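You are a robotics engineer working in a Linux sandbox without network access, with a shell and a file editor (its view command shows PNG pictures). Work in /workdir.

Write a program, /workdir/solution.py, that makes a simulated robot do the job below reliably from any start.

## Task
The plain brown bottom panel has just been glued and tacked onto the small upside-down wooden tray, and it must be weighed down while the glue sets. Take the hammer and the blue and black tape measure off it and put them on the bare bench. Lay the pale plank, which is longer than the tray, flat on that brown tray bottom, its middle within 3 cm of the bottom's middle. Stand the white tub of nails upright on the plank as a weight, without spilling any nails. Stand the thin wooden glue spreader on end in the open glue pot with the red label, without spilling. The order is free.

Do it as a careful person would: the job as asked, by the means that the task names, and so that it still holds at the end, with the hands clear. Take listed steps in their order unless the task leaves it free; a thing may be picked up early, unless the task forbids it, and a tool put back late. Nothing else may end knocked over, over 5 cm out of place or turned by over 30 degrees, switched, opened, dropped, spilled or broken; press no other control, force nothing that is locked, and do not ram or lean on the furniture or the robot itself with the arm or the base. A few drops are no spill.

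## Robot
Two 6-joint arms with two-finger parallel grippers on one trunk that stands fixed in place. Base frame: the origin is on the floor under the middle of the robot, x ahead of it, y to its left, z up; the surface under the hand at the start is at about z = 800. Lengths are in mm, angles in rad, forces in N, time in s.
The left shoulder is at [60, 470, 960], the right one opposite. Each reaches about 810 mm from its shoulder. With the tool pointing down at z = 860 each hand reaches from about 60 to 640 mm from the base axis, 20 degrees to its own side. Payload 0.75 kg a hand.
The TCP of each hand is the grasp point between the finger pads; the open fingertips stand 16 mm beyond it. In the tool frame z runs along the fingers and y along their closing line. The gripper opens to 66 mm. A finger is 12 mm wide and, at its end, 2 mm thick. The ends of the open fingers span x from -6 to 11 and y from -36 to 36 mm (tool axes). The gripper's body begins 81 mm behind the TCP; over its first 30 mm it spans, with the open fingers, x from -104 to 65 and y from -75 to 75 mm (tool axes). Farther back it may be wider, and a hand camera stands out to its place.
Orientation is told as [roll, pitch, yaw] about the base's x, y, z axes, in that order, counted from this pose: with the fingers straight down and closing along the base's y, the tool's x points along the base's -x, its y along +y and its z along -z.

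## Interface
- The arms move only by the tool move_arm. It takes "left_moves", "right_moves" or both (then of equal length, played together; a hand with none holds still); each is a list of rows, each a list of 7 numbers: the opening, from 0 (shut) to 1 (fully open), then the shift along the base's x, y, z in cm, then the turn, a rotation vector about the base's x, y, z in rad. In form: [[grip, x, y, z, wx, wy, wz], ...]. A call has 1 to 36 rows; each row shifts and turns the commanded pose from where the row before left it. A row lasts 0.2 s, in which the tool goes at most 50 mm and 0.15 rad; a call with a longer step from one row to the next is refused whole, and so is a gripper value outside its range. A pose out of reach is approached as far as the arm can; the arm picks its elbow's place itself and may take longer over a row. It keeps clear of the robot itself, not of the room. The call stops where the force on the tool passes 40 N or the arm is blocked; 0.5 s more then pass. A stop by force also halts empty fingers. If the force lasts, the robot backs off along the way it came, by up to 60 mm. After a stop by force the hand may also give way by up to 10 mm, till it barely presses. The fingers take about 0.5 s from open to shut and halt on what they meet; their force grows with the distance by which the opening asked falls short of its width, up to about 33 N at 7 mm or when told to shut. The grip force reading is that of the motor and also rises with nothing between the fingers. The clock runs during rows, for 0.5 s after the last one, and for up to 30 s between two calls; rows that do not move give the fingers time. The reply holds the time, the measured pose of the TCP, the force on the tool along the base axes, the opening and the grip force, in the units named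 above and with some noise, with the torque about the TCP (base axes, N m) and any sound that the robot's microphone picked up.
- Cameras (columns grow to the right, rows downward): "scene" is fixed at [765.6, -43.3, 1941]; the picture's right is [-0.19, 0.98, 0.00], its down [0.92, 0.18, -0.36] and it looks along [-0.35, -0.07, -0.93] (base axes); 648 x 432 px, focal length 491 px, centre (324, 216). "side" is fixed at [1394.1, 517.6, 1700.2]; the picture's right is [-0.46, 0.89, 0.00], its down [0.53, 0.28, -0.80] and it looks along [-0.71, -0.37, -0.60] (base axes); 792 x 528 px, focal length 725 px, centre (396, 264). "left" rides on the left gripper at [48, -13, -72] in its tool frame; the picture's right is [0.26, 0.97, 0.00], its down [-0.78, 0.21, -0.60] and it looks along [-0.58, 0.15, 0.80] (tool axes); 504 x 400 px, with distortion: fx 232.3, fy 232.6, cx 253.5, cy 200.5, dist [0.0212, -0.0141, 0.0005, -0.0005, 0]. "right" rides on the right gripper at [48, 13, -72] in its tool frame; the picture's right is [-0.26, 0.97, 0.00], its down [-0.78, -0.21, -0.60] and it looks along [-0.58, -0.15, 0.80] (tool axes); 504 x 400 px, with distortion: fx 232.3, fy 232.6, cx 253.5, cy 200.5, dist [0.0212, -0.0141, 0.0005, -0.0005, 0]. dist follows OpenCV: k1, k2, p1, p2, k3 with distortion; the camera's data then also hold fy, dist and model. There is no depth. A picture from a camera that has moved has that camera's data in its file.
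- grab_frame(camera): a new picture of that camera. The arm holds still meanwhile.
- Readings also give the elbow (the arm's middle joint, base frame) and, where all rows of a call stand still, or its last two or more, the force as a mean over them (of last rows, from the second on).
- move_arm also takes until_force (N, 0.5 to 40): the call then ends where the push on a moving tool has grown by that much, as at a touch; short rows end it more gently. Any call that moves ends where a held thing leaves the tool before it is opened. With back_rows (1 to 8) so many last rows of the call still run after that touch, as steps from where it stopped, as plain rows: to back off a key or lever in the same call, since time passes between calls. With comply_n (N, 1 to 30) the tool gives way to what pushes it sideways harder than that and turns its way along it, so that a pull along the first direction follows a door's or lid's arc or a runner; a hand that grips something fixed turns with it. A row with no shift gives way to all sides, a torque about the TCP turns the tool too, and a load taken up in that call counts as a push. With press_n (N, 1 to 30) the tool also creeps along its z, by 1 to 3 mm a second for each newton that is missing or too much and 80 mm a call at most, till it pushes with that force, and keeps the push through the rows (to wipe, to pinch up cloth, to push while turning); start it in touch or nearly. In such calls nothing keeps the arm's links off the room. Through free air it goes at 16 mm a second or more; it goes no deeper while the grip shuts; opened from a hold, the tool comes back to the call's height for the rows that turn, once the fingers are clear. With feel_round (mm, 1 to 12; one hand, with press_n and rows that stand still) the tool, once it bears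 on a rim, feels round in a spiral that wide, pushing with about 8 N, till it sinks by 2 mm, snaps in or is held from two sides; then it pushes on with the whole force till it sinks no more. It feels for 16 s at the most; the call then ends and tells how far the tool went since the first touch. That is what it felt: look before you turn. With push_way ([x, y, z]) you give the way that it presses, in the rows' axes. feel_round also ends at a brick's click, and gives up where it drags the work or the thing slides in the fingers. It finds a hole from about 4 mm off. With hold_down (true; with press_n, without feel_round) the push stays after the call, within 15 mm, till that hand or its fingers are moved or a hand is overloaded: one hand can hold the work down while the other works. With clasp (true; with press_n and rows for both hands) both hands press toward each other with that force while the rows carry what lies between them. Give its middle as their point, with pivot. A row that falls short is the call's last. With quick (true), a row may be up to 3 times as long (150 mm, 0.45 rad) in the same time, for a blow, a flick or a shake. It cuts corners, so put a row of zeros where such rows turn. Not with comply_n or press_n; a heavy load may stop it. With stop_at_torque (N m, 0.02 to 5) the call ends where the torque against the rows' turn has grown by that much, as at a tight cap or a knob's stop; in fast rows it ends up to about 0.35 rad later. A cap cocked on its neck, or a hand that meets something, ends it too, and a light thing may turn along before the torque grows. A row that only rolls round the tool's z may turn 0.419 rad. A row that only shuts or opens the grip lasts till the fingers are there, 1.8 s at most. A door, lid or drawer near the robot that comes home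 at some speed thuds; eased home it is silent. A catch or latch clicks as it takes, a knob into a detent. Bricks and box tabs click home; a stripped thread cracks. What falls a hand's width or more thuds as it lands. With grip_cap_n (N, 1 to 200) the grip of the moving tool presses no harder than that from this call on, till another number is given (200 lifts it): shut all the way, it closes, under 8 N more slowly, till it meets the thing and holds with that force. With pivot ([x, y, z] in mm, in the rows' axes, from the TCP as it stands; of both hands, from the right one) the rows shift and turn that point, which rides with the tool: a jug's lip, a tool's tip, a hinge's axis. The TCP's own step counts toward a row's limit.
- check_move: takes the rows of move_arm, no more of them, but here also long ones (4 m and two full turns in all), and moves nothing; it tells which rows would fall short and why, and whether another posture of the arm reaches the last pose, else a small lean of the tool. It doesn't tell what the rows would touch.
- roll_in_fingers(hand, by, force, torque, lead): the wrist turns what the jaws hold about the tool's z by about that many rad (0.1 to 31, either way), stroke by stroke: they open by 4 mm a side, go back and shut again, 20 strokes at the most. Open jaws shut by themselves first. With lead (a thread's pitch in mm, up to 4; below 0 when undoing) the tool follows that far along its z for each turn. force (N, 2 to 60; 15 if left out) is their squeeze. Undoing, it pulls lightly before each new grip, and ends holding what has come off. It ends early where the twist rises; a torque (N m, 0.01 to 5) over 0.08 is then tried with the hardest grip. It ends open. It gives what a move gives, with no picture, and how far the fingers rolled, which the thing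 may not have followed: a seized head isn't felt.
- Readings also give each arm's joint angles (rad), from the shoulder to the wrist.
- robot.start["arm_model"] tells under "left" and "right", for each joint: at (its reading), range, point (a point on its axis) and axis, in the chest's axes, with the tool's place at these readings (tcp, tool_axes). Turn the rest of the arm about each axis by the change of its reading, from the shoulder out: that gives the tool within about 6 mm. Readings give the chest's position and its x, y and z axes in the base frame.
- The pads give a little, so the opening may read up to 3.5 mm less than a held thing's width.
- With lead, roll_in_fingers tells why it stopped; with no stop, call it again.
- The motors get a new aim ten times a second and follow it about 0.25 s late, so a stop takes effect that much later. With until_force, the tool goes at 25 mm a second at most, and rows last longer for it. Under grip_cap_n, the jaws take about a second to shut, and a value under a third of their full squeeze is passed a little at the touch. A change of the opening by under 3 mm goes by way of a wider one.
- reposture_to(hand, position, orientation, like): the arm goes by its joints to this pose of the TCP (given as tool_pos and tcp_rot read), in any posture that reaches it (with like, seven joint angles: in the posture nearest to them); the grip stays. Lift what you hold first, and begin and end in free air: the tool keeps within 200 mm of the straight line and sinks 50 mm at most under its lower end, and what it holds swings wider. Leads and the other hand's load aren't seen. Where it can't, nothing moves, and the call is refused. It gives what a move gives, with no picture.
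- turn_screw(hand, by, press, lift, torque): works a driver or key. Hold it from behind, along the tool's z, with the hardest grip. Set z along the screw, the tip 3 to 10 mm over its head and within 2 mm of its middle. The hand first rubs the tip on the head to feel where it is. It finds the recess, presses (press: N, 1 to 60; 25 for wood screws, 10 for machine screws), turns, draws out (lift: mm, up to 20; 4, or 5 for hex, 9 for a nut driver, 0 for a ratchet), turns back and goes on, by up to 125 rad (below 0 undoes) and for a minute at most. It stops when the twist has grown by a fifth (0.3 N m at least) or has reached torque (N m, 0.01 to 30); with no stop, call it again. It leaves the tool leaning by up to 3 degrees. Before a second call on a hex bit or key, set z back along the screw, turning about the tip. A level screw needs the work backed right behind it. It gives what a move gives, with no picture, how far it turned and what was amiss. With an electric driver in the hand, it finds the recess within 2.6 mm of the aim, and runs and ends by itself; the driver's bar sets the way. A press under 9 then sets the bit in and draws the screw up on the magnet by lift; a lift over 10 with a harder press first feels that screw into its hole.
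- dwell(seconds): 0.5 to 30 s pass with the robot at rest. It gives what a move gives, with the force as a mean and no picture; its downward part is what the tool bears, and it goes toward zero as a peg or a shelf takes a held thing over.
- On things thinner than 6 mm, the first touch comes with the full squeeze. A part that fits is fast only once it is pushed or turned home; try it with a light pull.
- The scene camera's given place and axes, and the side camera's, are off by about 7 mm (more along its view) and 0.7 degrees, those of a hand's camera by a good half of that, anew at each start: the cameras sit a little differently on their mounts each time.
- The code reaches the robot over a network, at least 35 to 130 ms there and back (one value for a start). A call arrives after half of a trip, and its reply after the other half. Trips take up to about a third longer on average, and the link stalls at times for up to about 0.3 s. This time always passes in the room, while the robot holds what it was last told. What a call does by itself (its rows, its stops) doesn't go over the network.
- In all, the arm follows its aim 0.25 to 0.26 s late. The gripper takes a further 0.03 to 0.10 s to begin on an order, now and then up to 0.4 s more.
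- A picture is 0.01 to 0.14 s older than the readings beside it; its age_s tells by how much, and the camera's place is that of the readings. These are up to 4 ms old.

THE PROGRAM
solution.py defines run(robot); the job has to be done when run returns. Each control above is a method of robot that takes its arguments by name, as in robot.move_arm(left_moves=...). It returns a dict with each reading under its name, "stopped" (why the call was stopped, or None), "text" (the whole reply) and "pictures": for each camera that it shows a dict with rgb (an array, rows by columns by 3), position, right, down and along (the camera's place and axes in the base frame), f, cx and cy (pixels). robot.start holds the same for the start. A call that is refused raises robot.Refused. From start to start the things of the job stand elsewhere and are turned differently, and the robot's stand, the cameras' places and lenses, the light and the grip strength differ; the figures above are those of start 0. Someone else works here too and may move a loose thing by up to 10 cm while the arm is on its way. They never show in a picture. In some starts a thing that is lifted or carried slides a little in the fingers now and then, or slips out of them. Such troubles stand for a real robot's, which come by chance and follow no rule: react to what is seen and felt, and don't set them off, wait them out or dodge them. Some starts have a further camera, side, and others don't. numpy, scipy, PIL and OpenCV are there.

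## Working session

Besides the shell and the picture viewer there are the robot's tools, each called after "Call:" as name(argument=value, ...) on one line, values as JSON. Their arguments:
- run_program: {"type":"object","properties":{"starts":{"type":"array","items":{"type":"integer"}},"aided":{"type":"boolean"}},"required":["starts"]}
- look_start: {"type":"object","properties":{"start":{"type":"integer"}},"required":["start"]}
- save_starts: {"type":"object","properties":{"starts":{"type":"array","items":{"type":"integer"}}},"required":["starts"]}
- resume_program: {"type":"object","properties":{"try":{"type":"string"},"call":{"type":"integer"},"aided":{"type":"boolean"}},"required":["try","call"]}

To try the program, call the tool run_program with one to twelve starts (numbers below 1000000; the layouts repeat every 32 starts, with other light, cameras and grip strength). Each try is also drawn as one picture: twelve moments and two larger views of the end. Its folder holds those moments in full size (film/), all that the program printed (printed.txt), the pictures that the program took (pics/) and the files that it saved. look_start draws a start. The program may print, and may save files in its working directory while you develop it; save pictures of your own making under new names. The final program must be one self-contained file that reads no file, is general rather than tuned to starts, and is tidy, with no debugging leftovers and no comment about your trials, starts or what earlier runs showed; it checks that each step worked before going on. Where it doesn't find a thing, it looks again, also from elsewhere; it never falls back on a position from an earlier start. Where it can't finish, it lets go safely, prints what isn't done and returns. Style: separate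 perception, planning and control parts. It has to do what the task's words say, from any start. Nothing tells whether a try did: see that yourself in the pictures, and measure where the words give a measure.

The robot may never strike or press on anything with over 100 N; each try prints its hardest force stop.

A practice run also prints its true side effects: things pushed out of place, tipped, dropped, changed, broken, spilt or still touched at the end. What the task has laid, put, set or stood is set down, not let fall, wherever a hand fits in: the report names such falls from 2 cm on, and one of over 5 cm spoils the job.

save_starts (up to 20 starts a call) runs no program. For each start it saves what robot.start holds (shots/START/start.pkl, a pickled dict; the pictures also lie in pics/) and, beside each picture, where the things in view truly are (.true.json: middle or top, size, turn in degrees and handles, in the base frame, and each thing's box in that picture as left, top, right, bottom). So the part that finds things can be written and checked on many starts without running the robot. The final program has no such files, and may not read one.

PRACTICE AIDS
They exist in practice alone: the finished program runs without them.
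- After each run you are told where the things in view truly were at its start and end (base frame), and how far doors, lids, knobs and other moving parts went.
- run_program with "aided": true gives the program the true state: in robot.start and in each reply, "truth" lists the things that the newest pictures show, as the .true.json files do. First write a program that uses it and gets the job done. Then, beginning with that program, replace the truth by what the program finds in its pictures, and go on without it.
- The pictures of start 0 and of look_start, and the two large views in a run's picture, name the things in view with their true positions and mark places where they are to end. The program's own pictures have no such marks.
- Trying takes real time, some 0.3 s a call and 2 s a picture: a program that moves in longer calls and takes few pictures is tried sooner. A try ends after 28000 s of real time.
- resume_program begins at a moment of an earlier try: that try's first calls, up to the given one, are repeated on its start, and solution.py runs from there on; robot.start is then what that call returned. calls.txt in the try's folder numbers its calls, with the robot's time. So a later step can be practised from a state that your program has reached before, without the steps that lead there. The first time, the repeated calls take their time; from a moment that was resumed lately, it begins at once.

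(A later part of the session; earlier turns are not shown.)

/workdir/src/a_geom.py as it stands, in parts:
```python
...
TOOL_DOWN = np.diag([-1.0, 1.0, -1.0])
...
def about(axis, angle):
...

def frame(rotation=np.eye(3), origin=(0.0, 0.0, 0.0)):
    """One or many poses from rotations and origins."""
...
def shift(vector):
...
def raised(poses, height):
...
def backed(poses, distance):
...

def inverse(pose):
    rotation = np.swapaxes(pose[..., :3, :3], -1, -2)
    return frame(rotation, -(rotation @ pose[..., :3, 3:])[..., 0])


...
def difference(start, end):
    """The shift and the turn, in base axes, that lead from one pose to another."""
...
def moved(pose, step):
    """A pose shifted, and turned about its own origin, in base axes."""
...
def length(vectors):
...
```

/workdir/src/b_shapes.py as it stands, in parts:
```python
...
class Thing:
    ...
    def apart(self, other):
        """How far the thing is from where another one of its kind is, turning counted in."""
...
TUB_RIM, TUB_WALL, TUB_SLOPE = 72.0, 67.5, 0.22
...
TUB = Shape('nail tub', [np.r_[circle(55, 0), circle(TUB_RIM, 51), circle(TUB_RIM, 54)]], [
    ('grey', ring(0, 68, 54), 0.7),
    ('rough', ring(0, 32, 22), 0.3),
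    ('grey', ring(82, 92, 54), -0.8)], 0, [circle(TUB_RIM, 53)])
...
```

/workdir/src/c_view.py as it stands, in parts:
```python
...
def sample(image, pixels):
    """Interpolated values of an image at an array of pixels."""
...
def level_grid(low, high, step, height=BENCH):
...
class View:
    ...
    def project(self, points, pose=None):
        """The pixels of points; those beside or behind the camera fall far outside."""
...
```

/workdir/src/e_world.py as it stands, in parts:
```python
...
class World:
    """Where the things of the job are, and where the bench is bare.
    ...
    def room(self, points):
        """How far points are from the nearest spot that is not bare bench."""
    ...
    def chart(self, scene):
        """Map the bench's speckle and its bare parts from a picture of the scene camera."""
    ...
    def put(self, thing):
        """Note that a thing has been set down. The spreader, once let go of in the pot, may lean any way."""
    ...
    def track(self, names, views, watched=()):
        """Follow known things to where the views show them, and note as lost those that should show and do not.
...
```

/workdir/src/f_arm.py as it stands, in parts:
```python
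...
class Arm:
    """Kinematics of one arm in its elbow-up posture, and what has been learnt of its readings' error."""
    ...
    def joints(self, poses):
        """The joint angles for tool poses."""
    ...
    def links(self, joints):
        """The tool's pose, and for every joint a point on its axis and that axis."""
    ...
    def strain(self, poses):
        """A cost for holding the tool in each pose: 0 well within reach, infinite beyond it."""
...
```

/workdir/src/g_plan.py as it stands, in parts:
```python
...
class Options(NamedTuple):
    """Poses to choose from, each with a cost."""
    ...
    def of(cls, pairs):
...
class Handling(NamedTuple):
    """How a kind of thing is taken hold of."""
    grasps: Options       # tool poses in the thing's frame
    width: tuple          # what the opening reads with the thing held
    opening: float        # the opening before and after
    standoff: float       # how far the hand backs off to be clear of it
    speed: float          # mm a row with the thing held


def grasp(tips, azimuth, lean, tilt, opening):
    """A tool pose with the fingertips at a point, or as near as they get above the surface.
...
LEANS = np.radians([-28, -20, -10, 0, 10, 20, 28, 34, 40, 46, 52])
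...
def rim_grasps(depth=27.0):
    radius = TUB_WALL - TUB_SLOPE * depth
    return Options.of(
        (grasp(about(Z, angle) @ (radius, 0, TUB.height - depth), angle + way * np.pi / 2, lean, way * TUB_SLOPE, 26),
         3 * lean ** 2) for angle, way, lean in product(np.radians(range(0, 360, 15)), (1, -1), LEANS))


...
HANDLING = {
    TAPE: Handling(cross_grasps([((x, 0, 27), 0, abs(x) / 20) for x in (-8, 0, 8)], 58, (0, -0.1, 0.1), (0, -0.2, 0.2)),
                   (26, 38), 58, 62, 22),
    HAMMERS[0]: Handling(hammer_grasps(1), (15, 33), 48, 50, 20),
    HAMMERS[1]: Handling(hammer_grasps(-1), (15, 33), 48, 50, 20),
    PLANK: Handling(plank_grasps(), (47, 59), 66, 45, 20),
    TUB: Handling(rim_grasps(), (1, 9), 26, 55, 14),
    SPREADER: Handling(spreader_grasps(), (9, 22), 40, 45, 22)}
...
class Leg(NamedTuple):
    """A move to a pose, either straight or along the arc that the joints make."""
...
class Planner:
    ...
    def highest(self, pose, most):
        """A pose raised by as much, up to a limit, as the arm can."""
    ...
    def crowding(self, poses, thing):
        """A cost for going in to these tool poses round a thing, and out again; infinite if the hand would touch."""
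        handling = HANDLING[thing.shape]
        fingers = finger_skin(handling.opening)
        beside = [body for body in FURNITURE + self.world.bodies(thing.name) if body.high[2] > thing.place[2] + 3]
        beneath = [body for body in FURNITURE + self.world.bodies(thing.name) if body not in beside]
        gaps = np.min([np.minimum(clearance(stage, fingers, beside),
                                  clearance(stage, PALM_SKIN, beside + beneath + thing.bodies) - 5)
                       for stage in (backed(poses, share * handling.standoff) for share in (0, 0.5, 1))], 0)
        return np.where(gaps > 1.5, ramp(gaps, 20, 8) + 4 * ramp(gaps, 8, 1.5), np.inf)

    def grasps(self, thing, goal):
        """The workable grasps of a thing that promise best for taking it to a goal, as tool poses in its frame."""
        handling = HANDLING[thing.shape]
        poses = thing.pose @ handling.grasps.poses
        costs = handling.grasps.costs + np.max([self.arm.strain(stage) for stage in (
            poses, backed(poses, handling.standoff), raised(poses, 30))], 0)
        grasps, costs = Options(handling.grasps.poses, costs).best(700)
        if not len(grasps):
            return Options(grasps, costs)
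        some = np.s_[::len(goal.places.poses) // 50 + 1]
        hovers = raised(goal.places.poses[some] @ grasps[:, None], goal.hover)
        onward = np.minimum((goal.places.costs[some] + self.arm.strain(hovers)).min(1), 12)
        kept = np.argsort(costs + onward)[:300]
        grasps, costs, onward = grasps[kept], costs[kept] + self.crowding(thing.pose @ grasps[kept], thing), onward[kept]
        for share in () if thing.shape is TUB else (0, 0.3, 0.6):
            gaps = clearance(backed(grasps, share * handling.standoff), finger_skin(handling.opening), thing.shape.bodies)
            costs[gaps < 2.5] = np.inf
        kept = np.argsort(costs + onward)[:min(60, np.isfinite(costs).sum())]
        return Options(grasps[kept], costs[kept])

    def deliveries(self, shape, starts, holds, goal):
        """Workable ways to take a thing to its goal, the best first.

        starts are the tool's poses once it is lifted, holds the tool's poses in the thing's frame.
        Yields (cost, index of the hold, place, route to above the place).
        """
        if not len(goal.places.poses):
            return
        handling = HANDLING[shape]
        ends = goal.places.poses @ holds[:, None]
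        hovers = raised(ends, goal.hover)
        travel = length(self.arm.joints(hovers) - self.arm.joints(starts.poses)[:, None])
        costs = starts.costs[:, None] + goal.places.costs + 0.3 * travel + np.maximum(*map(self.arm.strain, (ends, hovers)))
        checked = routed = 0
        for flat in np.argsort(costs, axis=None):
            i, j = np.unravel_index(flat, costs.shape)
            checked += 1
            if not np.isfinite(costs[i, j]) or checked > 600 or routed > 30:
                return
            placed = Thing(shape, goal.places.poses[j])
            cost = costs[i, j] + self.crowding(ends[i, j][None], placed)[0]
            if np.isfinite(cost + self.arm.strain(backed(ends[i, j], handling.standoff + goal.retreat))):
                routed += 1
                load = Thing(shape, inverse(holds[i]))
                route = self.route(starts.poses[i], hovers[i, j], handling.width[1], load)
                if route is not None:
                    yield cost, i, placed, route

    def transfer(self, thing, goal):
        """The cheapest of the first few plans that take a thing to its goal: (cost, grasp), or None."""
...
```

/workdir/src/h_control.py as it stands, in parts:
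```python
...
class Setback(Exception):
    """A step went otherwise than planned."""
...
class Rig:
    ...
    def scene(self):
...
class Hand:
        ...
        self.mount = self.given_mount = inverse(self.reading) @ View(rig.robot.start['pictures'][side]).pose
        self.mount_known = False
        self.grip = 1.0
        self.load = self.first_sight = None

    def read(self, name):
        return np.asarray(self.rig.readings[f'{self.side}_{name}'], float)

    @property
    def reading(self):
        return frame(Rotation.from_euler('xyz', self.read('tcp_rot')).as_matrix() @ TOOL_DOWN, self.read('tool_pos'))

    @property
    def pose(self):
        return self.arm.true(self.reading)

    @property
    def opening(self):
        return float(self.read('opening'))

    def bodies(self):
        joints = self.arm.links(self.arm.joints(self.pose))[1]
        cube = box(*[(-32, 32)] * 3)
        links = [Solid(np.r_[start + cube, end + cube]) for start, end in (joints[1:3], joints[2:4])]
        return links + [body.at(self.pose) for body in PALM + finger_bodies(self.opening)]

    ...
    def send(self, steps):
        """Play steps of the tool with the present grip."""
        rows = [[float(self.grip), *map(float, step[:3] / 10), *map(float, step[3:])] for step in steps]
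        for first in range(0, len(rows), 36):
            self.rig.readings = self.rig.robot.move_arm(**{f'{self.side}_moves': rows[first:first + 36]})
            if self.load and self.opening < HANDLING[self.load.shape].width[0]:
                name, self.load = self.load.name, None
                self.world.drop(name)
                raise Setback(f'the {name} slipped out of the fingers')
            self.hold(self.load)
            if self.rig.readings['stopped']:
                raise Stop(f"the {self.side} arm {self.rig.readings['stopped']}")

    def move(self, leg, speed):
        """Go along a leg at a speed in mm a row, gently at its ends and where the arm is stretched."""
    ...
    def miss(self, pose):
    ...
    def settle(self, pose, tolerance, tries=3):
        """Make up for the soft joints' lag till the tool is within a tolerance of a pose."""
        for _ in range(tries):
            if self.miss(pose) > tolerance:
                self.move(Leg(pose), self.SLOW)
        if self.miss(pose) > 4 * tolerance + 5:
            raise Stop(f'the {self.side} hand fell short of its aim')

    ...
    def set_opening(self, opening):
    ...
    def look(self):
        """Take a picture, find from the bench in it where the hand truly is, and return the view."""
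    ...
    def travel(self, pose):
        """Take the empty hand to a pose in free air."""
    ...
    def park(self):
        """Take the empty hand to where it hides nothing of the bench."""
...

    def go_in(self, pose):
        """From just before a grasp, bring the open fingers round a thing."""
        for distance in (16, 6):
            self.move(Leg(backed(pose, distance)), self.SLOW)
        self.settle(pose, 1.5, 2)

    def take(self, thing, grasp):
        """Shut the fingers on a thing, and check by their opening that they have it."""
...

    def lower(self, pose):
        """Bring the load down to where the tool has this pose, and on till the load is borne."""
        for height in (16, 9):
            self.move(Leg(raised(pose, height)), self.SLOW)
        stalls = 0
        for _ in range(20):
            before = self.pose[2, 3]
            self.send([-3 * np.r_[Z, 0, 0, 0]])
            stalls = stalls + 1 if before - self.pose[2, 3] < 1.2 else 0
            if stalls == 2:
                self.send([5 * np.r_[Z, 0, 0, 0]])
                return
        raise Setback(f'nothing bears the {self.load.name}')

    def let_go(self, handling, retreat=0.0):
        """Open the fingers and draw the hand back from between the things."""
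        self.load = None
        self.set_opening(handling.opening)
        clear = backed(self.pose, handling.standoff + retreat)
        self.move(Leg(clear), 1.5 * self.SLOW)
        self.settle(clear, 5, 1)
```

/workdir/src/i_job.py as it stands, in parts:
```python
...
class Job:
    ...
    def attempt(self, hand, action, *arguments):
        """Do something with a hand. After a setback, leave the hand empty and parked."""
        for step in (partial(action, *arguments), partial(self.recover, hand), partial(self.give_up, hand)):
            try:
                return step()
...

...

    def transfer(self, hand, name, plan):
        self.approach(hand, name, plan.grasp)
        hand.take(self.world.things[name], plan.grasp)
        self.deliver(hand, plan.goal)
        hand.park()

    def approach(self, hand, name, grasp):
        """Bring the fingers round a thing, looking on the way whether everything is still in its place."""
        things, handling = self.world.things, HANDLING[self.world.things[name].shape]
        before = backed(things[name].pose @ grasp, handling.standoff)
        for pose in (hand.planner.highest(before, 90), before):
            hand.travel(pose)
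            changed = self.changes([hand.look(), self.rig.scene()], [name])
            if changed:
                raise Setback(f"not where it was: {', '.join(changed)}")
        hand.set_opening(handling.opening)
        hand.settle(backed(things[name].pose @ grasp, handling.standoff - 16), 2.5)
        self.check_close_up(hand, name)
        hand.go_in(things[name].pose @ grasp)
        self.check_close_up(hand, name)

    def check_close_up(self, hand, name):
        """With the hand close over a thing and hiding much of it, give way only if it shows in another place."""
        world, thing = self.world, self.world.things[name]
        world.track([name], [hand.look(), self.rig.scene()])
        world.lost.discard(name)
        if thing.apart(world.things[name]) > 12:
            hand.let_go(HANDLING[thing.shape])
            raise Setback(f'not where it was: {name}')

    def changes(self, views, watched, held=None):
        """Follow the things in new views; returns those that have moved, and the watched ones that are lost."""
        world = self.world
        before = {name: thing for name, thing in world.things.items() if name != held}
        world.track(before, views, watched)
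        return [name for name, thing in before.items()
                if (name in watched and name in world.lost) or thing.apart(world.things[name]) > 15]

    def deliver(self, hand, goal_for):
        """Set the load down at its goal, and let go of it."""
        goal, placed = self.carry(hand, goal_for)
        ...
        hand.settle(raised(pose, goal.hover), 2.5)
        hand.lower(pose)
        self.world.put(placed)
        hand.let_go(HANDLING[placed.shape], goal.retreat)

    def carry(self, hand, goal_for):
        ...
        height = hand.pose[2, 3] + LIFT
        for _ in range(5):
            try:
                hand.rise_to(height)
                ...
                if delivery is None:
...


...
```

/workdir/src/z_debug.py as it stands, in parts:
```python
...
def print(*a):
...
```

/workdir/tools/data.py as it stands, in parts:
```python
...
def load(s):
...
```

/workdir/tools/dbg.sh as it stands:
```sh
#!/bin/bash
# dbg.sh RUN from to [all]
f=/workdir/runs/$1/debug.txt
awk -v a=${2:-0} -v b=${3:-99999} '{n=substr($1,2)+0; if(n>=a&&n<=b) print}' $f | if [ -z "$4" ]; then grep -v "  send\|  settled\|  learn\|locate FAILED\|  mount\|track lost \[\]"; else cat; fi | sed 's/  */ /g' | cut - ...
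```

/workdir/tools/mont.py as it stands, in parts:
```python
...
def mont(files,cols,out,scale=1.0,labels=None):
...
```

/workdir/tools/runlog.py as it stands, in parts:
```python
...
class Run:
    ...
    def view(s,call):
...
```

```bash
cd /workdir && W=260 tools/dbg.sh 017_start82 195 220 all | grep -v "learn\|settled\|STOPPED" | sed "s/'tape meas.*//" ; W=260 tools/dbg.sh 017_start90 198 221 all | grep -v "learn\|settled\|STOPPED" | sed "s/'tape meas.*//"
```

```text
[195 t372] send l 2 [0. 0. 0. 0. 0. 0.] -> [526.7 207.9 840.7] F [-11.6 3.8 5.7] open 3.9
[195 t372] TAKEN nail tub open 3.9 grip 33.2
[196 t375] send l 8 [-0.5 0. 46. -0.1 0. -0.3] -> [518.8 209.9 857. ] F [ -0.8 -0.1 -12.4] open 3.8
[197 t376] send l 2 [ 8. -1.6 7.8 -1.1 -3.1 0.1] -> [524.8 208. 863.8] F [ 0.3 -0.7 -10.1] open 3.8
[198 t378] send l 8 [-1. 0.2 74.2 -0.2 0. -0.5] -> [532.3 205.4 936. ] F [ 1. -1. -11.5] open 3.8
[199 t379] send l 1 [-7.4 2.4 1.1 0.3 0.5 -0.2] -> [529.2 207.2 942.6] F [23.3 -5.8 -5.8] open 3.8
[200 t385] send l 30 [ -64.1 -310.8 -7.9 1.8 3.2 28.6] -> [ 462.9 -100.4 950.5] F [-19.8 23.9 -6.2] open 2.8
[201 t386] send l 2 [ 2.9 -3.4 -13. -1.7 2.2 0.2] -> [ 462.4 -105.1 936. ] F [-13.8 16.3 -0.1] open 2.8
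[202 t386] locate FAILED
[202 t386] HELD nail tub [ 526. -114. 923.] 30 tilt 0.2 TRUE [504.0, -96.0, 926.0] yaw -68.0 tilt 7 z [891.0, 961.0] open 2.8
[203 t386] track lost [] ['tray [ 529. -112. 826.] 89', 'plank [ 530. -111. 862.] 90', 'nail tub [ 526. -114. 923.] 30', 
[204 t388] send l 1 [ 3.1 1.4 1.1 -0.4 -0.3 -0.1] -> [ 466.5 -103.8 937.1] F [-16.1 17.6 -1.8] open 2.8
[205 t390] send l 2 [-1. -0. -8.1 0.2 -0.1 0. ] -> [ 467.2 -104.5 935.1] F [ 4.8 -3.6 4.3] open 2.8
[206 t390] send l 2 [ -1.6 0.6 -13.1 0.6 0.3 0. ] -> [ 466.5 -103.8 922.8] F [ 3.6 -3.4 4.8] open 2.8
[207 t391] send l 1 [ 0. 0. -3. 0. 0. 0.] -> [ 465.8 -103.1 918.4] F [ 4.6 -3.9 4.6] open 2.8
[208 t392] send l 1 [ 0. 0. -3. 0. 0. 0.] -> [ 466.1 -103.8 917.8] F [ 3.6 -2.8 4.8] open 2.8
[209 t393] send l 1 [ 0. 0. -3. 0. 0. 0.] -> [ 465.8 -104. 915.2] F [ 3.3 -4.9 5.1] open 2.8
[210 t394] send l 1 [ 0. 0. -3. 0. 0. 0.] -> [ 466.1 -104.4 915.3] F [ 3.6 -3.4 6.9] open 2.8
[211 t395] send l 1 [ 0. 0. -3. 0. 0. 0.] -> [ 466.4 -105.3 914.2] F [-1.2 0.7 5.5] open 3.0
[212 t395] send l 1 [0. 0. 5. 0. 0. 0.] -> [ 465.3 -104.7 914. ] F [-12.8 15.8 -0.9] open 3.0
[212 t395] LOWERED [-0.2 -0.9 0.9 -0.4 -0.9 -0.6] nail tub [ 530. -114. 901.] 29
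[213 t396] send l 2 [0. 0. 0. 0. 0. 0.] -> [ 465.2 -103.6 912.8] F [-16.1 18.4 -0.6] open 25.9
[214 t399] send l 9 [-9.3 35.2 41.3 -0.1 -0.1 0. ] -> [456.8 -71.4 930.2] F [ 16.9 -20.8 -2.9] open 25.9
[215 t401] send l 6 [-0.7 3.3 23.8 -1.5 -1.1 0.3] -> [456.4 -67.9 952.2] F [ 11.3 -14.5 -3.2] open 25.9
[217 t411] send l 44 [-327.3 840.4 162.7 -1.8 43.8 156.2] -> [ 133.3 778.8 1144.8] F [ 2.4 14.2 5.8] open 25.9
[218 t412] send l 5 [ -3. -8.8 -24.5 -1.3 -1.1 1.2] -> [ 128.3 767.1 1122.1] F [ 2.6 15.8 11.2] open 25.9
[219 t412] track lost [] ['tray [ 529. -112. 826.] 89', 'plank [ 530. -111. 862.] 90', 'nail tub [ 505. -109. 899.] 0', 
[219 t412] PLAN nail tub tub_goal ('right', 0.0, 'tips', array([-53.3, -30.8, 27. ]), 'z', array([ 1.9, 1.1, -9.8]), 'direct', True)
[220 t425] send r 34 [306.4 606.6 -63. -8.4 -6.3 189.5] -> [ 437.4 -147.4 1059. ] F [-12.9 -13.9 -6.5] open 66.0
[198 t371] send l 2 [0. 0. 0. 0. 0. 0.] -> [538.7 229.2 841.7] F [-6.8 4.4 5.1] open 3.2
[198 t371] TAKEN nail tub open 3.2 grip 33.3
[199 t373] send l 7 [ 0.3 -0.5 44.6 -0.1 -0. -0.3] -> [534.6 233.3 858.1] F [ 0.6 -0.2 -12.3] open 3.2
[200 t374] send l 2 [ 4.2 -3.8 7.5 -1.7 -2.2 0.2] -> [539.5 229.4 865.7] F [ 4.6 -4.9 -9.5] open 3.2
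[201 t376] send l 8 [ 0.5 -0.8 70.2 -0.1 -0. -0.5] -> [543.6 226.8 935.3] F [ 1.1 -0.7 -11.2] open 3.2
[202 t382] send l 25 [ 19.9 -212.5 8.8 -1.5 -2.8 -54.5] -> [560. 11.7 956.8] F [-19.9 19.6 -4.6] open 3.2
[203 t383] send l 5 [ -1.2 -0.4 -20. 2.7 -1.2 0.5] -> [561.2 10.1 942. ] F [-6.5 7.3 0.5] open 3.2
[204 t383] locate FAILED
[204 t383] HELD nail tub [559. -55. 928.] -54 tilt 0.6 TRUE [554.0, -49.0, 929.0] yaw 167.0 tilt 5 z [894.0, 964.0] open 3.2
[205 t383] track lost [] ['tray [558. -54. 826.] 90', 'plank [558. -65. 862.] 96', 'nail tub [559. -55. 928.] -54', 
[206 t386] send l 1 [-2.3 1.1 -4.9 0.6 0.3 0.2] -> [560.1 10.8 938.3] F [ 2.2 -0.2 3.1] open 3.2
[207 t387] send l 2 [-1.1 0.5 -9.1 0.2 0.2 -0.1] -> [558.2 12. 928.8] F [ 2.8 -1.2 4.3] open 3.2
[208 t387] send l 1 [ 0.8 -0.6 -6.5 -0.3 -0.1 -0.1] -> [558.4 11.2 922.1] F [ 2.4 -1.9 4. ] open 3.2
[209 t388] send l 1 [ 0. 0. -3. 0. 0. 0.] -> [558. 11.3 918. ] F [ 3.4 -2.5 4.4] open 3.2
[210 t389] send l 1 [ 0. 0. -3. 0. 0. 0.] -> [558.1 11.3 915.7] F [ 2.5 -1.8 5.1] open 3.2
[211 t390] send l 1 [ 0. 0. -3. 0. 0. 0.] -> [558.9 10.4 915.7] F [ 7.7 -7.6 7.7] open 3.2
[212 t390] send l 1 [ 0. 0. -3. 0. 0. 0.] -> [559.1 9.8 915.6] F [ 5. -4.8 7.8] open 3.2
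[213 t391] send l 1 [0. 0. 5. 0. 0. 0.] -> [559. 9.9 915.5] F [-2.1 4.3 2.6] open 3.2
[213 t391] LOWERED [ 0.1 -1.3 2.4 -0.3 -0.3 0. ] nail tub [557. -55. 902.] -54
[214 t392] send l 2 [0. 0. 0. 0. 0. 0.] -> [558.6 10.3 915.1] F [-6.3 7.3 1.2] open 26.1
[215 t394] send l 8 [-33.7 14.2 39.9 0. 0.1 -0. ] -> [525.2 23.9 930.7] F [ 17.5 -17.6 -3.6] open 26.1
[216 t396] send l 6 [-0.4 1.1 24.9 -1.2 -1.4 0.2] -> [523.9 26.7 952.7] F [ 10.8 -10.9 -3.6] open 26.1
[218 t405] send l 39 [-385.1 734.4 161.9 -6.7 27.6 74.6] -> [ 134.6 773.4 1149.2] F [ 5. 13.4 7.1] open 26.1
[219 t407] send l 6 [ -4.3 -3.5 -29.2 -0.1 2.9 -0.3] -> [ 127.2 768. 1119.9] F [ 2.3 14.6 8.7] open 26.1
[220 t407] track lost [] ['tray [557. -54. 826.] 90', 'plank [558. -64. 862.] 96', 'nail tub [532. -50. 899.] 0', 
[220 t407] PLAN nail tub tub_goal ('right', 0.4, 'tips', array([-59.5, -15.9, 27. ]), 'z', array([ 1.1, 3.8, -9.2]), 'direct', True)
```

```bash
cd /workdir/tools && cat > slack.py <<'E'
from runlog import *
def rd(r,side): return frame(Rotation.from_euler('xyz', r[side+'_tcp_rot']).as_matrix() @ TOOL_DOWN, r[side+'_tool_pos'])
for name in sys.argv[1:]:
    L,S=pickle.load(open(f'/workdir/runs/{name}/log.pkl','rb'))
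    for side in ('left','right'):
        arm=Arm(L[0][2],side); cmd=rd(L[0][2],side); prev=arm.joints(cmd); out=[]
        for i,(n,kw,r) in enumerate(L):
            if n!='move_arm' or side+'_moves' not in kw: continue
            for row in kw[side+'_moves']: cmd=moved(cmd,np.r_[np.array(row[1:4])*10,row[4:]])
            q=arm.joints(rd(r,side))
            if r['stopped']: break
            out.append(np.r_[arm.joints(cmd)-q,q-prev,r[side+'_opening']]); prev=q
        out=np.array(out); s=''
        for j in range(6):
            up=out[(out[:,6+j]>0.03),j]; dn=out[(out[:,6+j]<-0.03),j]
            f=lambda a: f'{1000*np.median(a):4.0f}±{1000*np.median(abs(a-np.median(a))):2.0f}' if len(a) else '   --  '
            s+=f' | {f(up)} {f(dn)}'
        print(name,side[0],s)
E
export OMP_NUM_THREADS=1; python3 slack.py 017_start80 017_start82 017_start83 017_start84 017_start79 017_start97 015_start71 015_start75
```

```text
017_start80 l  |   -3± 3   -6± 5 |   15± 7  -25± 8 |   14±15   -1±10 |   13±15   11±17 |   -7±15  -10±10 |   -3± 8   -6± 8
017_start80 r  |   -7± 1    4±11 |   20± 6  -28± 3 |   18±14    3±16 |   34± 5  -19±10 |  -11±10  -24± 8 |  -22±35   -8±17
017_start82 l  |   -6± 4  -14± 6 |    7±19  -28± 9 |   20± 9   14± 8 |   20± 3   -2±18 |  -13± 5  -28±10 |   -3± 6   -8± 6
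017_start82 r  |    2± 2  -11± 3 |    0± 5  -27± 5 |   18±14    1±15 |   20±15   18± 9 |   -1±10  -21±25 |   -8± 7  -22±23
017_start83 l  |   -7± 3  -20± 4 |    2± 1  -29± 8 |   35±13   24± 4 |    3±15  -10± 0 |  -33±10  -51±10 |    2± 8  -19± 4
017_start83 r  |    8± 6    9± 5 |    1± 6  -24±11 |   12± 9    4± 7 |  -15± 1    --   |   -8± 3  -17± 5 |    9± 7    1± 4
017_start84 l  |   -6± 3  -10± 2 |   33±11  -31±11 |   21±10    2± 6 |    8±10  -10± 5 |  -12±10  -20± 7 |   21±18   -3±12
017_start84 r  |   -4± 3   10± 6 |   13±10  -24± 5 |   17± 8   -4±13 |   43±16  -20± 3 |   -7± 9  -16± 5 |  -19±19  -24±29
017_start79 l  |   -2± 5    1± 4 |    8± 5  -29± 3 |   27± 9    4±13 |   17± 7  -28± 6 |   -9± 8  -13± 8 |   14±20   -2±12
017_start79 r  |    4± 3   -7± 2 |    5± 5  -31± 5 |    9±14  -11± 7 |   13± 8    2±14 |    5± 5   -8± 9 |    5± 7   -0± 7
017_start97 l  |   -7± 5   -7± 6 |    6±11  -25±10 |   22± 6    6± 5 |   21±23   -2±20 |  -16± 9  -33± 8 |   -1±19  -12± 6
017_start97 r  |    2± 5  -11± 2 |   -1± 5  -31± 6 |    8± 8   -4± 5 |   -1± 5   12± 4 |    4± 5   -8± 9 |   -4± 2   -5± 5
015_start71 l  |   -8± 2  -15± 5 |   23±17  -28± 9 |    8±11    7± 8 |   20± 2    4±16 |   -5± 7  -14± 5 |   -6± 3  -15± 7
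015_start71 r  |   14±10    8± 5 |    8± 9  -33± 6 |   12±15    1±14 |   30±19  -17± 6 |  -12± 7  -21± 7 |   13±14  -11±20
015_start75 l  |   -7± 2   -9±10 |   10±12  -31± 3 |   29±11    9±18 |   19±11  -11±17 |  -12± 7  -21±17 |    2±13  -15±30
015_start75 r  |   -3± 3    3± 7 |    7± 4  -29± 8 |   17±12    3± 9 |   44±11  -22± 2 |  -12± 7  -22± 7 |  -23±22  -31±27
```

```bash
cd /workdir && python3 - <<'E'
import re
def sub(f,a,b,n=1):
    s=open(f).read(); assert s.count(a)>=1,(f,a); 
    if n==1: assert s.count(a)==1,(f,a,s.count(a))
    open(f,'w').write(s.replace(a,b))
sub('src/a_geom.py','''def inverse(pose):''','''def drawn_up(poses, distance):
    """Tool poses moved the steepest way up that stays between the finger pads."""
    way = Z - poses[..., :3, 1] * poses[..., 2, 1, None]
    return shift(distance * way / length(way)[..., None]) @ poses


def inverse(pose):''')
g='src/g_plan.py'
sub(g,'''    speed: float          # mm a row with the thing held
''','''    speed: float          # mm a row with the thing held
    away: Callable = backed     # the way along which the hand backs off
''')
sub(g,'''    radius = TUB_WALL - TUB_SLOPE * depth
    return Options.of(
        (grasp(about(Z, angle) @ (radius, 0, TUB.height - depth), angle + way * np.pi / 2, lean, way * TUB_SLOPE, 26),
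         3 * lean ** 2) for angle, way, lean in product(np.radians(range(0, 360, 15)), (1, -1), LEANS))
''','''    """Grasps on the tub's sloping wall, with the part of the fingers that overlaps it centred on its curve."""
    def pose(angle, way, lean):
        tips = (TUB_WALL - TUB_SLOPE * depth, 0.6 * way * depth * np.tan(lean), TUB.height - depth)
        return grasp(about(Z, angle) @ tips, angle + way * np.pi / 2, lean, way * TUB_SLOPE, 26)

    return Options.of((pose(angle, way, lean), 3 * lean ** 2)
                      for angle, way, lean in product(np.radians(range(0, 360, 15)), (1, -1), LEANS))
''')
sub(g,'TUB: Handling(rim_grasps(), (1, 9), 26, 55, 14),','TUB: Handling(rim_grasps(), (1, 9), 26, 52, 14, drawn_up),')
sub(g,'(backed(poses, share * handling.standoff) for share in (0, 0.5, 1))','(handling.away(poses, share * handling.standoff) for share in (0, 0.5, 1))')
sub(g,'poses, backed(poses, handling.standoff), raised(poses, 30))','poses, handling.away(poses, handling.standoff), raised(poses, 30))')
sub(g,'self.arm.strain(backed(ends[i, j], handling.standoff + goal.retreat))','self.arm.strain(handling.away(ends[i, j], handling.standoff + goal.retreat))')
h='src/h_control.py'
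sub(h,'''    def bodies(self):
        joints''','''    @property
    def presses(self):
        """Whether the tool bears down on something by more than the joints' friction can feign."""
        return self.read('contact_force')[2] > 16

    def bodies(self):
        joints''')
sub(h,"if self.rig.readings['stopped']:","if self.rig.readings['stopped'] and np.any(steps):")
sub(h,"if self.miss(pose) > tolerance:","if self.miss(pose) > tolerance and not self.presses:")
sub(h,'''    def go_in(self, pose):
        """From just before a grasp, bring the open fingers round a thing."""
        for distance in (16, 6):
            self.move(Leg(backed(pose, distance)), self.SLOW)
        self.settle(pose, 1.5, 2)
''','''    def go_in(self, pose, handling):
        """From just before a grasp, bring the open fingers round a thing."""
        for distance in (16, 6):
            if not self.presses:
                self.move(Leg(handling.away(pose, distance)), self.SLOW)
        self.settle(pose, 1.5, 2)
''')
sub(h,'''        handling = HANDLING[thing.shape]
        self.set_opening(0)
        if not handling.width[0] < self.opening < handling.width[1]:
            self.let_go(handling)
            raise''','''        least, most = HANDLING[thing.shape].width
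        self.set_opening(0)
        if not least < self.opening < most:
            raise''')
s=open(h).read()
s=s[:s.index('    def lower(self, pose):')]+'''    def lower(self, pose):
        """Bring the load down towards where the tool has this pose, till the load is borne."""
        for height in (16, 9):
            if not self.presses:
                self.move(Leg(raised(pose, height)), self.SLOW)
        stalls = 0
        for _ in range(40):
            if stalls == 2 or self.presses:
                break
            before = self.pose[2, 3]
            self.send([-3 * np.r_[Z, 0, 0, 0]])
            stalls = stalls + 1 if before - self.pose[2, 3] < 1.2 else 0
        self.send([5 * np.r_[Z, 0, 0, 0]])

    def take_up_slack(self):
        """After a move down, wind up the shoulder's friction, so that a move up keeps its line from the start."""
        hoisted = self.arm.links(self.arm.joints(self.reading) - (0, 0.02, 0, 0, 0, 0))[0]
        self.send([difference(self.reading, hoisted)] * 2)

    def let_go(self, handling, retreat=0.0):
        """Open the fingers and draw the hand back from between the things."""
        self.load = None
        self.set_opening(handling.opening)
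        clear = handling.away(self.pose, handling.standoff + retreat)
        self.take_up_slack()
        self.move(Leg(clear), 1.5 * self.SLOW)
        self.settle(clear, 5, 1)
'''
open(h,'w').write(s)
j='src/i_job.py'
sub(j,"for step in (partial(action, *arguments), partial(self.recover, hand), partial(self.give_up, hand)):","for step in (partial(action, *arguments), *[partial(self.recover, hand)] * 3, partial(self.give_up, hand)):")
s=open(j).read()
a=s.index('    def transfer(self, hand, name, plan):'); b=s.index('    def changes(self, views')
s=s[:a]+'''    def transfer(self, hand, name, plan):
        self.approach(hand, name, plan.grasp)
        self.pick(hand, name, plan.grasp)
        self.deliver(hand, plan.goal)
        hand.park()

    def approach(self, hand, name, grasp):
        """Bring the hand before a thing, looking on the way whether everything is still in its place."""
        thing = self.world.things[name]
        handling = HANDLING[thing.shape]
        before = handling.away(thing.pose @ grasp, handling.standoff)
        for pose in (hand.planner.highest(before, 90), before):
            hand.travel(pose)
            changed = self.changes([hand.look(), self.rig.scene()], [name])
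            if changed:
                raise Setback(f"not where it was: {', '.join(changed)}")

    def pick(self, hand, name, grasp):
        """Bring the fingers round a thing and shut them on it; or back off the same way."""
        things, handling = self.world.things, HANDLING[self.world.things[name].shape]
        hand.set_opening(handling.opening)
        try:
            hand.settle(handling.away(things[name].pose @ grasp, handling.standoff - 16), 2.5)
            self.check_close_up(hand, name)
            hand.go_in(things[name].pose @ grasp, handling)
            self.check_close_up(hand, name)
            hand.take(things[name], grasp)
        except Setback:
            hand.let_go(handling)
            raise

    def check_close_up(self, hand, name):
        """With the hand close over a thing and hiding much of it, give way only if it shows in another place."""
        world, thing = self.world, self.world.things[name]
        world.track([name], [hand.look(), self.rig.scene()])
        world.lost.discard(name)
        if thing.apart(world.things[name]) > 12:
            raise Setback(f'not where it was: {name}')

'''+s[b:]
open(j,'w').write(s)
sub(j,'''        hand.lower(pose)
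        self.world.put(placed)''','''        hand.lower(pose)
        if abs(hand.pose[2, 3] - pose[2, 3]) > 42:
            raise Setback(f'the {placed.name} has come down on something else')
        self.world.put(placed)''')
sub(j,"for _ in range(5):\n            try:","for _ in range(8):\n            try:")
E
cat tools/plan0.py | head -50; cat tools/build.py
```

```text
from det0 import *
from i_job import *
from types import SimpleNamespace as NS
np.set_printoptions(suppress=True,linewidth=170,precision=1)
def layout(s):
    d,th=load(s); w=World()
    for s2 in starts():
        if all(v in th for v in NAMES.values()): break
        if s2%32==s%32: th={**load(s2)[1],**th}
    w.things={t.name:t for t in (true_thing(n,th[NAMES[n]]) for n in SH if NAMES[n] in th)}
    bare=np.zeros(World.ROOM_GRID.shape[:2],np.uint8); G=World.ROOM_GRID; bare[(G[...,0]>th['concrete bench']['top'][0]-680+5)&(G[...,1]>-510)&(G[...,1]<620)&(length(G[...,:2]-(618,-380))>50)]=1
    return d,w,bare
def one(s):
    d,w,B0=layout(s); G=World.ROOM_GRID
    T0=list(w.things.values()); relays=[]
    P=[Planner(Arm(d,h),w) for h in('left','right')]; msg=f'{s:3d}'
    job=Job.__new__(Job); job.world=w; job.hands=[NS(planner=p) for p in P]; job.tries=Counter()
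    while True:
        t0=time.time(); bare=B0.copy()
        for t in w.things.values(): bare[np.min([b.distance(G+Z*(t.place[2]-800+t.shape.height*.6)) for b in t.bodies],0)<6]=0
        w._room=5*cv2.distanceTransform(bare,cv2.DIST_L2,5)
        n,pl=job.next_move()
        if not pl: break
        job.tries[n]+=1; t=w.things[n]
        p=P[pl.side=='right']; G_=pl.grasp
        dl=p.delivery(raised(t.pose@G_,LIFT),Thing(t.shape,inverse(aligned(t.shape,G_))),pl.goal(w,t,p.arm))
        if not dl: msg+=f' | {n[:2]} NODELIVERY'; break
        placed,route=dl
        lean=np.degrees(np.arcsin(-G_[2,0])); tilt=np.degrees(np.arcsin(G_[2,1])); top=max(l.end[2,3] for l in route)-(t.pose@G_)[2,3]
        msg+=f' | {n.split()[-1][:2]} {p.arm.side[0]}{pl.cost:.1f} l{lean:.0f}'+(f' t{abs(tilt):.0f} x{(G_@np.r_[FINGERTIPS,1])[0]:.0f}' if t.shape is not TUB else '')+(f' h{top:.0f}' if 97<top<260 else '')+(f' d{length(placed.place-t.place):.0f}' if n=='hammer' else '')+(f' {time.time()-t0:.0f}s' if time.time()-t0>8 else '')
        w.put(placed)
        relays.append(placed)
    if job.undone(): msg+=f' UNDONE {job.undone()}'
    im=np.full((300,620,3),60,np.uint8); im[cv2.warpAffine(B0,np.float32([[2.5,0,-165],[0,2.5,-25]]),(620,300))>0]=140
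    px=lambda p:((p[:,1::-1]+(620,-200))/2).astype(np.int32)
    for L,c in ((T0,(0,255,255)),(relays,(255,0,0)),(w.things.values(),(0,0,255))):
        for t in L:
            for b in t.bodies: cv2.polylines(im,[cv2.convexHull(px(b.corners))],True,c,1)
    return msg,im,s
if __name__=='__main__':
    R=Pool(2).map(one,[int(a) for a in sys.argv[1:]] or range(32),1)
    for m,_,_ in R: print(m)
    mont([r[1] for r in R[:12]],3,'/workdir/view/plan.png',0.8,labels=[r[2] for r in R])
import glob,re,sys
parts=[]
for f in sorted(glob.glob('/workdir/src/*.py')):
    if 'z_debug' in f and 'final' in sys.argv: continue
    s=re.sub(r'^from [a-z]_\w+ import \*\n','',open(f).read(),flags=re.M)
    parts.append(s.strip('\n')+'\n')
open('/workdir/solution.py','w').write('\n\n'.join(parts))
print(sum(p.count('\n') for p in parts),'lines')
```

View /workdir/runs/017_start83/film.png

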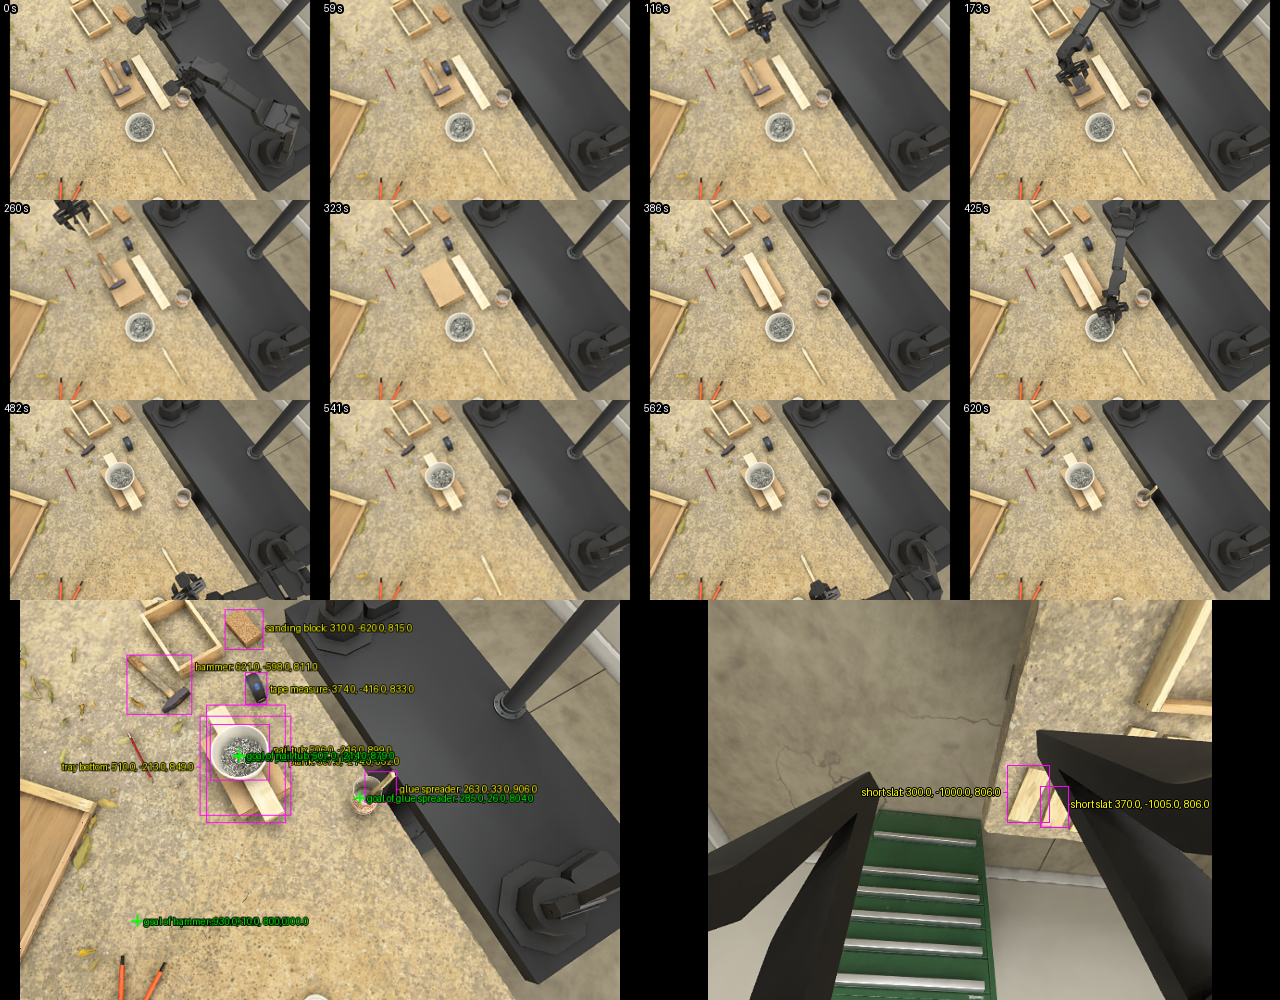

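```bash
cd /workdir/tools && export OMP_NUM_THREADS=1 && python3 - <<'E'
from runlog import *
ims=[]
for name in ['017_start83','017_start80','017_start82','017_start90','017_start97','017_start79']:
    r=Run(name); sc=[s['call'] for s in r.states if s['camera']=='scene']
    v=r.view(sc[1]); w=World(); w.things=r.things(sc[1]); w.chart(v)
    G=level_grid((230,-800),(830,0),1.5)
    im=sample(np.ascontiguousarray(v.rgb[...,::-1]),v.project(G)).copy()
    m=(w.room(G)>3).astype(np.uint8)
    cv2.drawContours(im,cv2.findContours(m,cv2.RETR_LIST,cv2.CHAIN_APPROX_NONE)[0],-1,(255,0,0),1)
    for n in ('hammer','tape measure'):
        for b in r.things(sc[-1])[n].bodies:
            cv2.polylines(im,[cv2.convexHull(((b.corners[:,1::-1]-(-800,230))/1.5).astype(np.int32))],True,(0,0,255),1)
    ims.append(im)
mont(ims,3,'/workdir/view/a.png',1.1)
E
time python3 plan0.py
```

```text
  0 | me r4.1 l46 t0 x0 | ha l6.3 l-20 t0 x0 d255 | pl l4.0 l-27 t11 x0 17s | tu l0.9 l-19 | sp l2.0 l20 t0 x-42
  1 | me r2.6 l34 t0 x0 | ha r12.0 l52 t0 x0 d313 | pl r6.7 l-28 t0 x-45 18s | tu l2.4 l-0 h99 9s | tu r1.2 l-27 | sp l1.5 l30 t0 x-42
  2 | me r1.7 l-0 t0 x0 | ha r3.4 l-20 t0 x26 d309 | pl r1.0 l10 t0 x0 | tu l1.3 l-0 h99 | tu r0.2 l-0 | sp l1.6 l30 t0 x-42
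  3 | me r2.2 l-20 t0 x0 | ha r5.9 l34 t6 x26 d264 | pl l3.4 l-20 t0 x0 h151 | tu l0.3 l-0 | sp l0.6 l30 t0 x-42
  4 | me r1.9 l-10 t0 x0 | ha r5.0 l-28 t6 x26 d265 | pl r1.8 l-28 t0 x0 | tu l1.5 l-27 | sp l1.9 l10 t0 x-42
  5 | me r2.2 l-20 t0 x0 | ha l6.7 l28 t0 x0 d358 | pl r4.2 l34 t4 x0 19s | tu l0.7 l-19 | sp l1.1 l30 t0 x-42
  6 | me r2.6 l-0 t0 x0 | ha r6.1 l-20 t0 x0 d312 | pl r3.9 l-0 t11 x0 | tu l1.8 l19 h99 10s | tu r0.2 l-0 | sp l2.8 l-0 t0 x-42
  7 | me r1.9 l-0 t0 x0 | ha r3.5 l-28 t0 x26 d255 | pl r1.2 l20 t0 x0 | tu l1.3 l-0 h99 18s | tu r0.2 l-0 | sp l2.0 l10 t0 x-42
  8 | me r1.8 l-0 t0 x0 | ha r3.3 l-28 t0 x26 d274 | pl r2.7 l28 t4 x0 | tu l1.3 l-0 h99 11s | tu r0.1 l-0 | sp l1.1 l30 t0 x-42
  9 | me r2.6 l-10 t0 x0 | ha r9.0 l40 t0 x0 d277 | pl r2.4 l-28 t0 x0 | tu l1.4 l-0 14s | tu r0.2 l-0 | sp l0.7 l30 t0 x-42
 10 | me r1.9 l-0 t0 x0 | ha r3.0 l-28 t0 x26 d282 | tu l1.4 l-0 | pl r1.3 l20 t0 x0 | tu l0.7 l-19 | sp l2.7 l-0 t0 x-42
 11 | me r2.5 l-10 t0 x0 | ha r6.4 l-28 t0 x26 d270 | pl r3.2 l-28 t0 x0 | tu l1.2 l-27 | sp l1.0 l30 t0 x-42
 12 | me r2.0 l-0 t0 x0 | ha r4.0 l-28 t0 x26 d257 | pl r0.9 l-20 t0 x0 | tu l3.5 l39 | sp l1.5 l30 t0 x-42
 13 | me r1.6 l-0 t0 x0 | ha r3.6 l-28 t0 x26 d185 | pl r2.6 l-20 t0 x0 | tu l2.1 l19 h99 | tu r0.1 l-0 | sp l1.2 l30 t0 x-42
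 14 | me r2.6 l-0 t0 x0 | ha r5.2 l-28 t0 x26 d379 | pl r1.0 l-20 t0 x0 | tu l1.3 l-0 h99 18s | tu r0.1 l-0 | sp l1.8 l10 t0 x-42
 15 | me r1.8 l-10 t0 x0 | ha r5.2 l-28 t6 x26 d253 | pl r5.9 l-10 t11 x0 20s | tu l1.6 l-10 h99 14s | tu r0.2 l-0 | sp l1.1 l20 t0 x-42
 16 | me r2.1 l-20 t0 x0 | ha r6.8 l34 t6 x26 d266 | tu l2.5 l-0 | pl r3.1 l-28 t0 x0 | tu l0.8 l-19 | sp l1.4 l10 t0 x-42
 17 | me r2.6 l-10 t0 x0 | ha r5.4 l-28 t0 x26 d294 | pl r5.8 l-10 t11 x0 18s | tu l2.8 l33 | sp l1.6 l30 t0 x-42
 18 | me r2.0 l-0 t0 x0 | ha r3.9 l-28 t0 x26 d248 | pl r0.6 l-20 t0 x0 | tu l1.3 l-0 h99 16s | tu r0.1 l-0 | sp l2.6 l-0 t0 x-42
 19 | me r2.6 l-0 t0 x0 | ha r3.6 l-10 t0 x26 d281 | pl r2.9 l-0 t8 x0 | tu r3.6 l39 | sp l0.7 l30 t0 x-42
 20 | me r1.8 l-0 t0 x0 | ha r4.1 l-28 t0 x26 d260 | pl r1.5 l-20 t0 x0 | tu l2.4 l33 | sp l2.8 l-0 t0 x-58
 21 | me r2.1 l-20 t0 x0 | ha r6.0 l34 t6 x26 d268 | tu l2.2 l-0 | pl r3.5 l-28 t0 x0 | tu l1.4 l-19 | sp l1.1 l30 t0 x-42
 22 | me r1.5 l-0 t0 x0 | ha r2.8 l-28 t0 x26 d268 | tu l2.1 l-0 h164 | pl r0.8 l20 t0 x0 h151 | tu l0.9 l-19 h146 | sp l1.7 l10 t0 x-42
 23 | me r2.8 l-20 t0 x0 | ha r7.7 l34 t0 x0 d249 | pl r2.4 l-28 t4 x0 | tu l1.4 l-0 12s | tu r0.2 l-0 | sp l0.7 l30 t0 x-42
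 24 | me r1.9 l-10 t0 x0 | ha r5.9 l34 t6 x26 d277 | pl l2.4 l28 t0 x0 h151 | tu l0.3 l-0 | sp l0.8 l30 t0 x-42
 25 | me r3.3 l-0 t0 x0 | ha r5.8 l-20 t0 x26 d386 | pl r5.4 l-0 t4 x0 10s | tu l1.3 l-0 h99 14s | tu r0.2 l-0 | sp l2.0 l10 t0 x-42
 26 | me r3.4 l-20 t0 x0 | ha l7.7 l46 t0 x0 d295 | pl r8.0 l-27 t11 x0 11s | tu l3.4 l39 | sp l3.6 l-0 t0 x-42
 27 | me r1.8 l-0 t0 x0 | ha r3.5 l-28 t0 x26 d261 | pl r0.8 l-20 t0 x0 | tu l3.7 l39 | sp l1.1 l20 t0 x-42
 28 | me r2.8 l-10 t0 x0 | ha r8.1 l28 t0 x0 d225 | pl r1.3 l-28 t0 x0 | tu l1.6 l10 h99 8s | tu r0.3 l-0 | sp l0.6 l30 t0 x-42
 29 | me r2.1 l-10 t0 x0 | ha r5.6 l34 t6 x26 d271 | tu l1.3 l-0 | pl r1.6 l-28 t0 x0 | tu l1.3 l-27 | sp l0.9 l20 t0 x-42
 30 | me r3.2 l-0 t0 x0 | ha r5.7 l-20 t0 x26 d281 | tu l5.4 l-0 h129 | pl r2.7 l10 t11 x0 | tu l1.4 l-0 h164 20s | tu r0.1 l-0 | sp l1.8 l20 t0 x-42
 31 | me r2.6 l-20 t0 x0 | ha l2.1 l10 t0 x26 d267 | tu l3.2 l-0 | pl l2.2 l10 t8 x0 | tu l0.3 l-0 | sp l2.1 l10 t0 x-42
real	6m7.928s
user	11m13.464s
sys	0m26.691s
```

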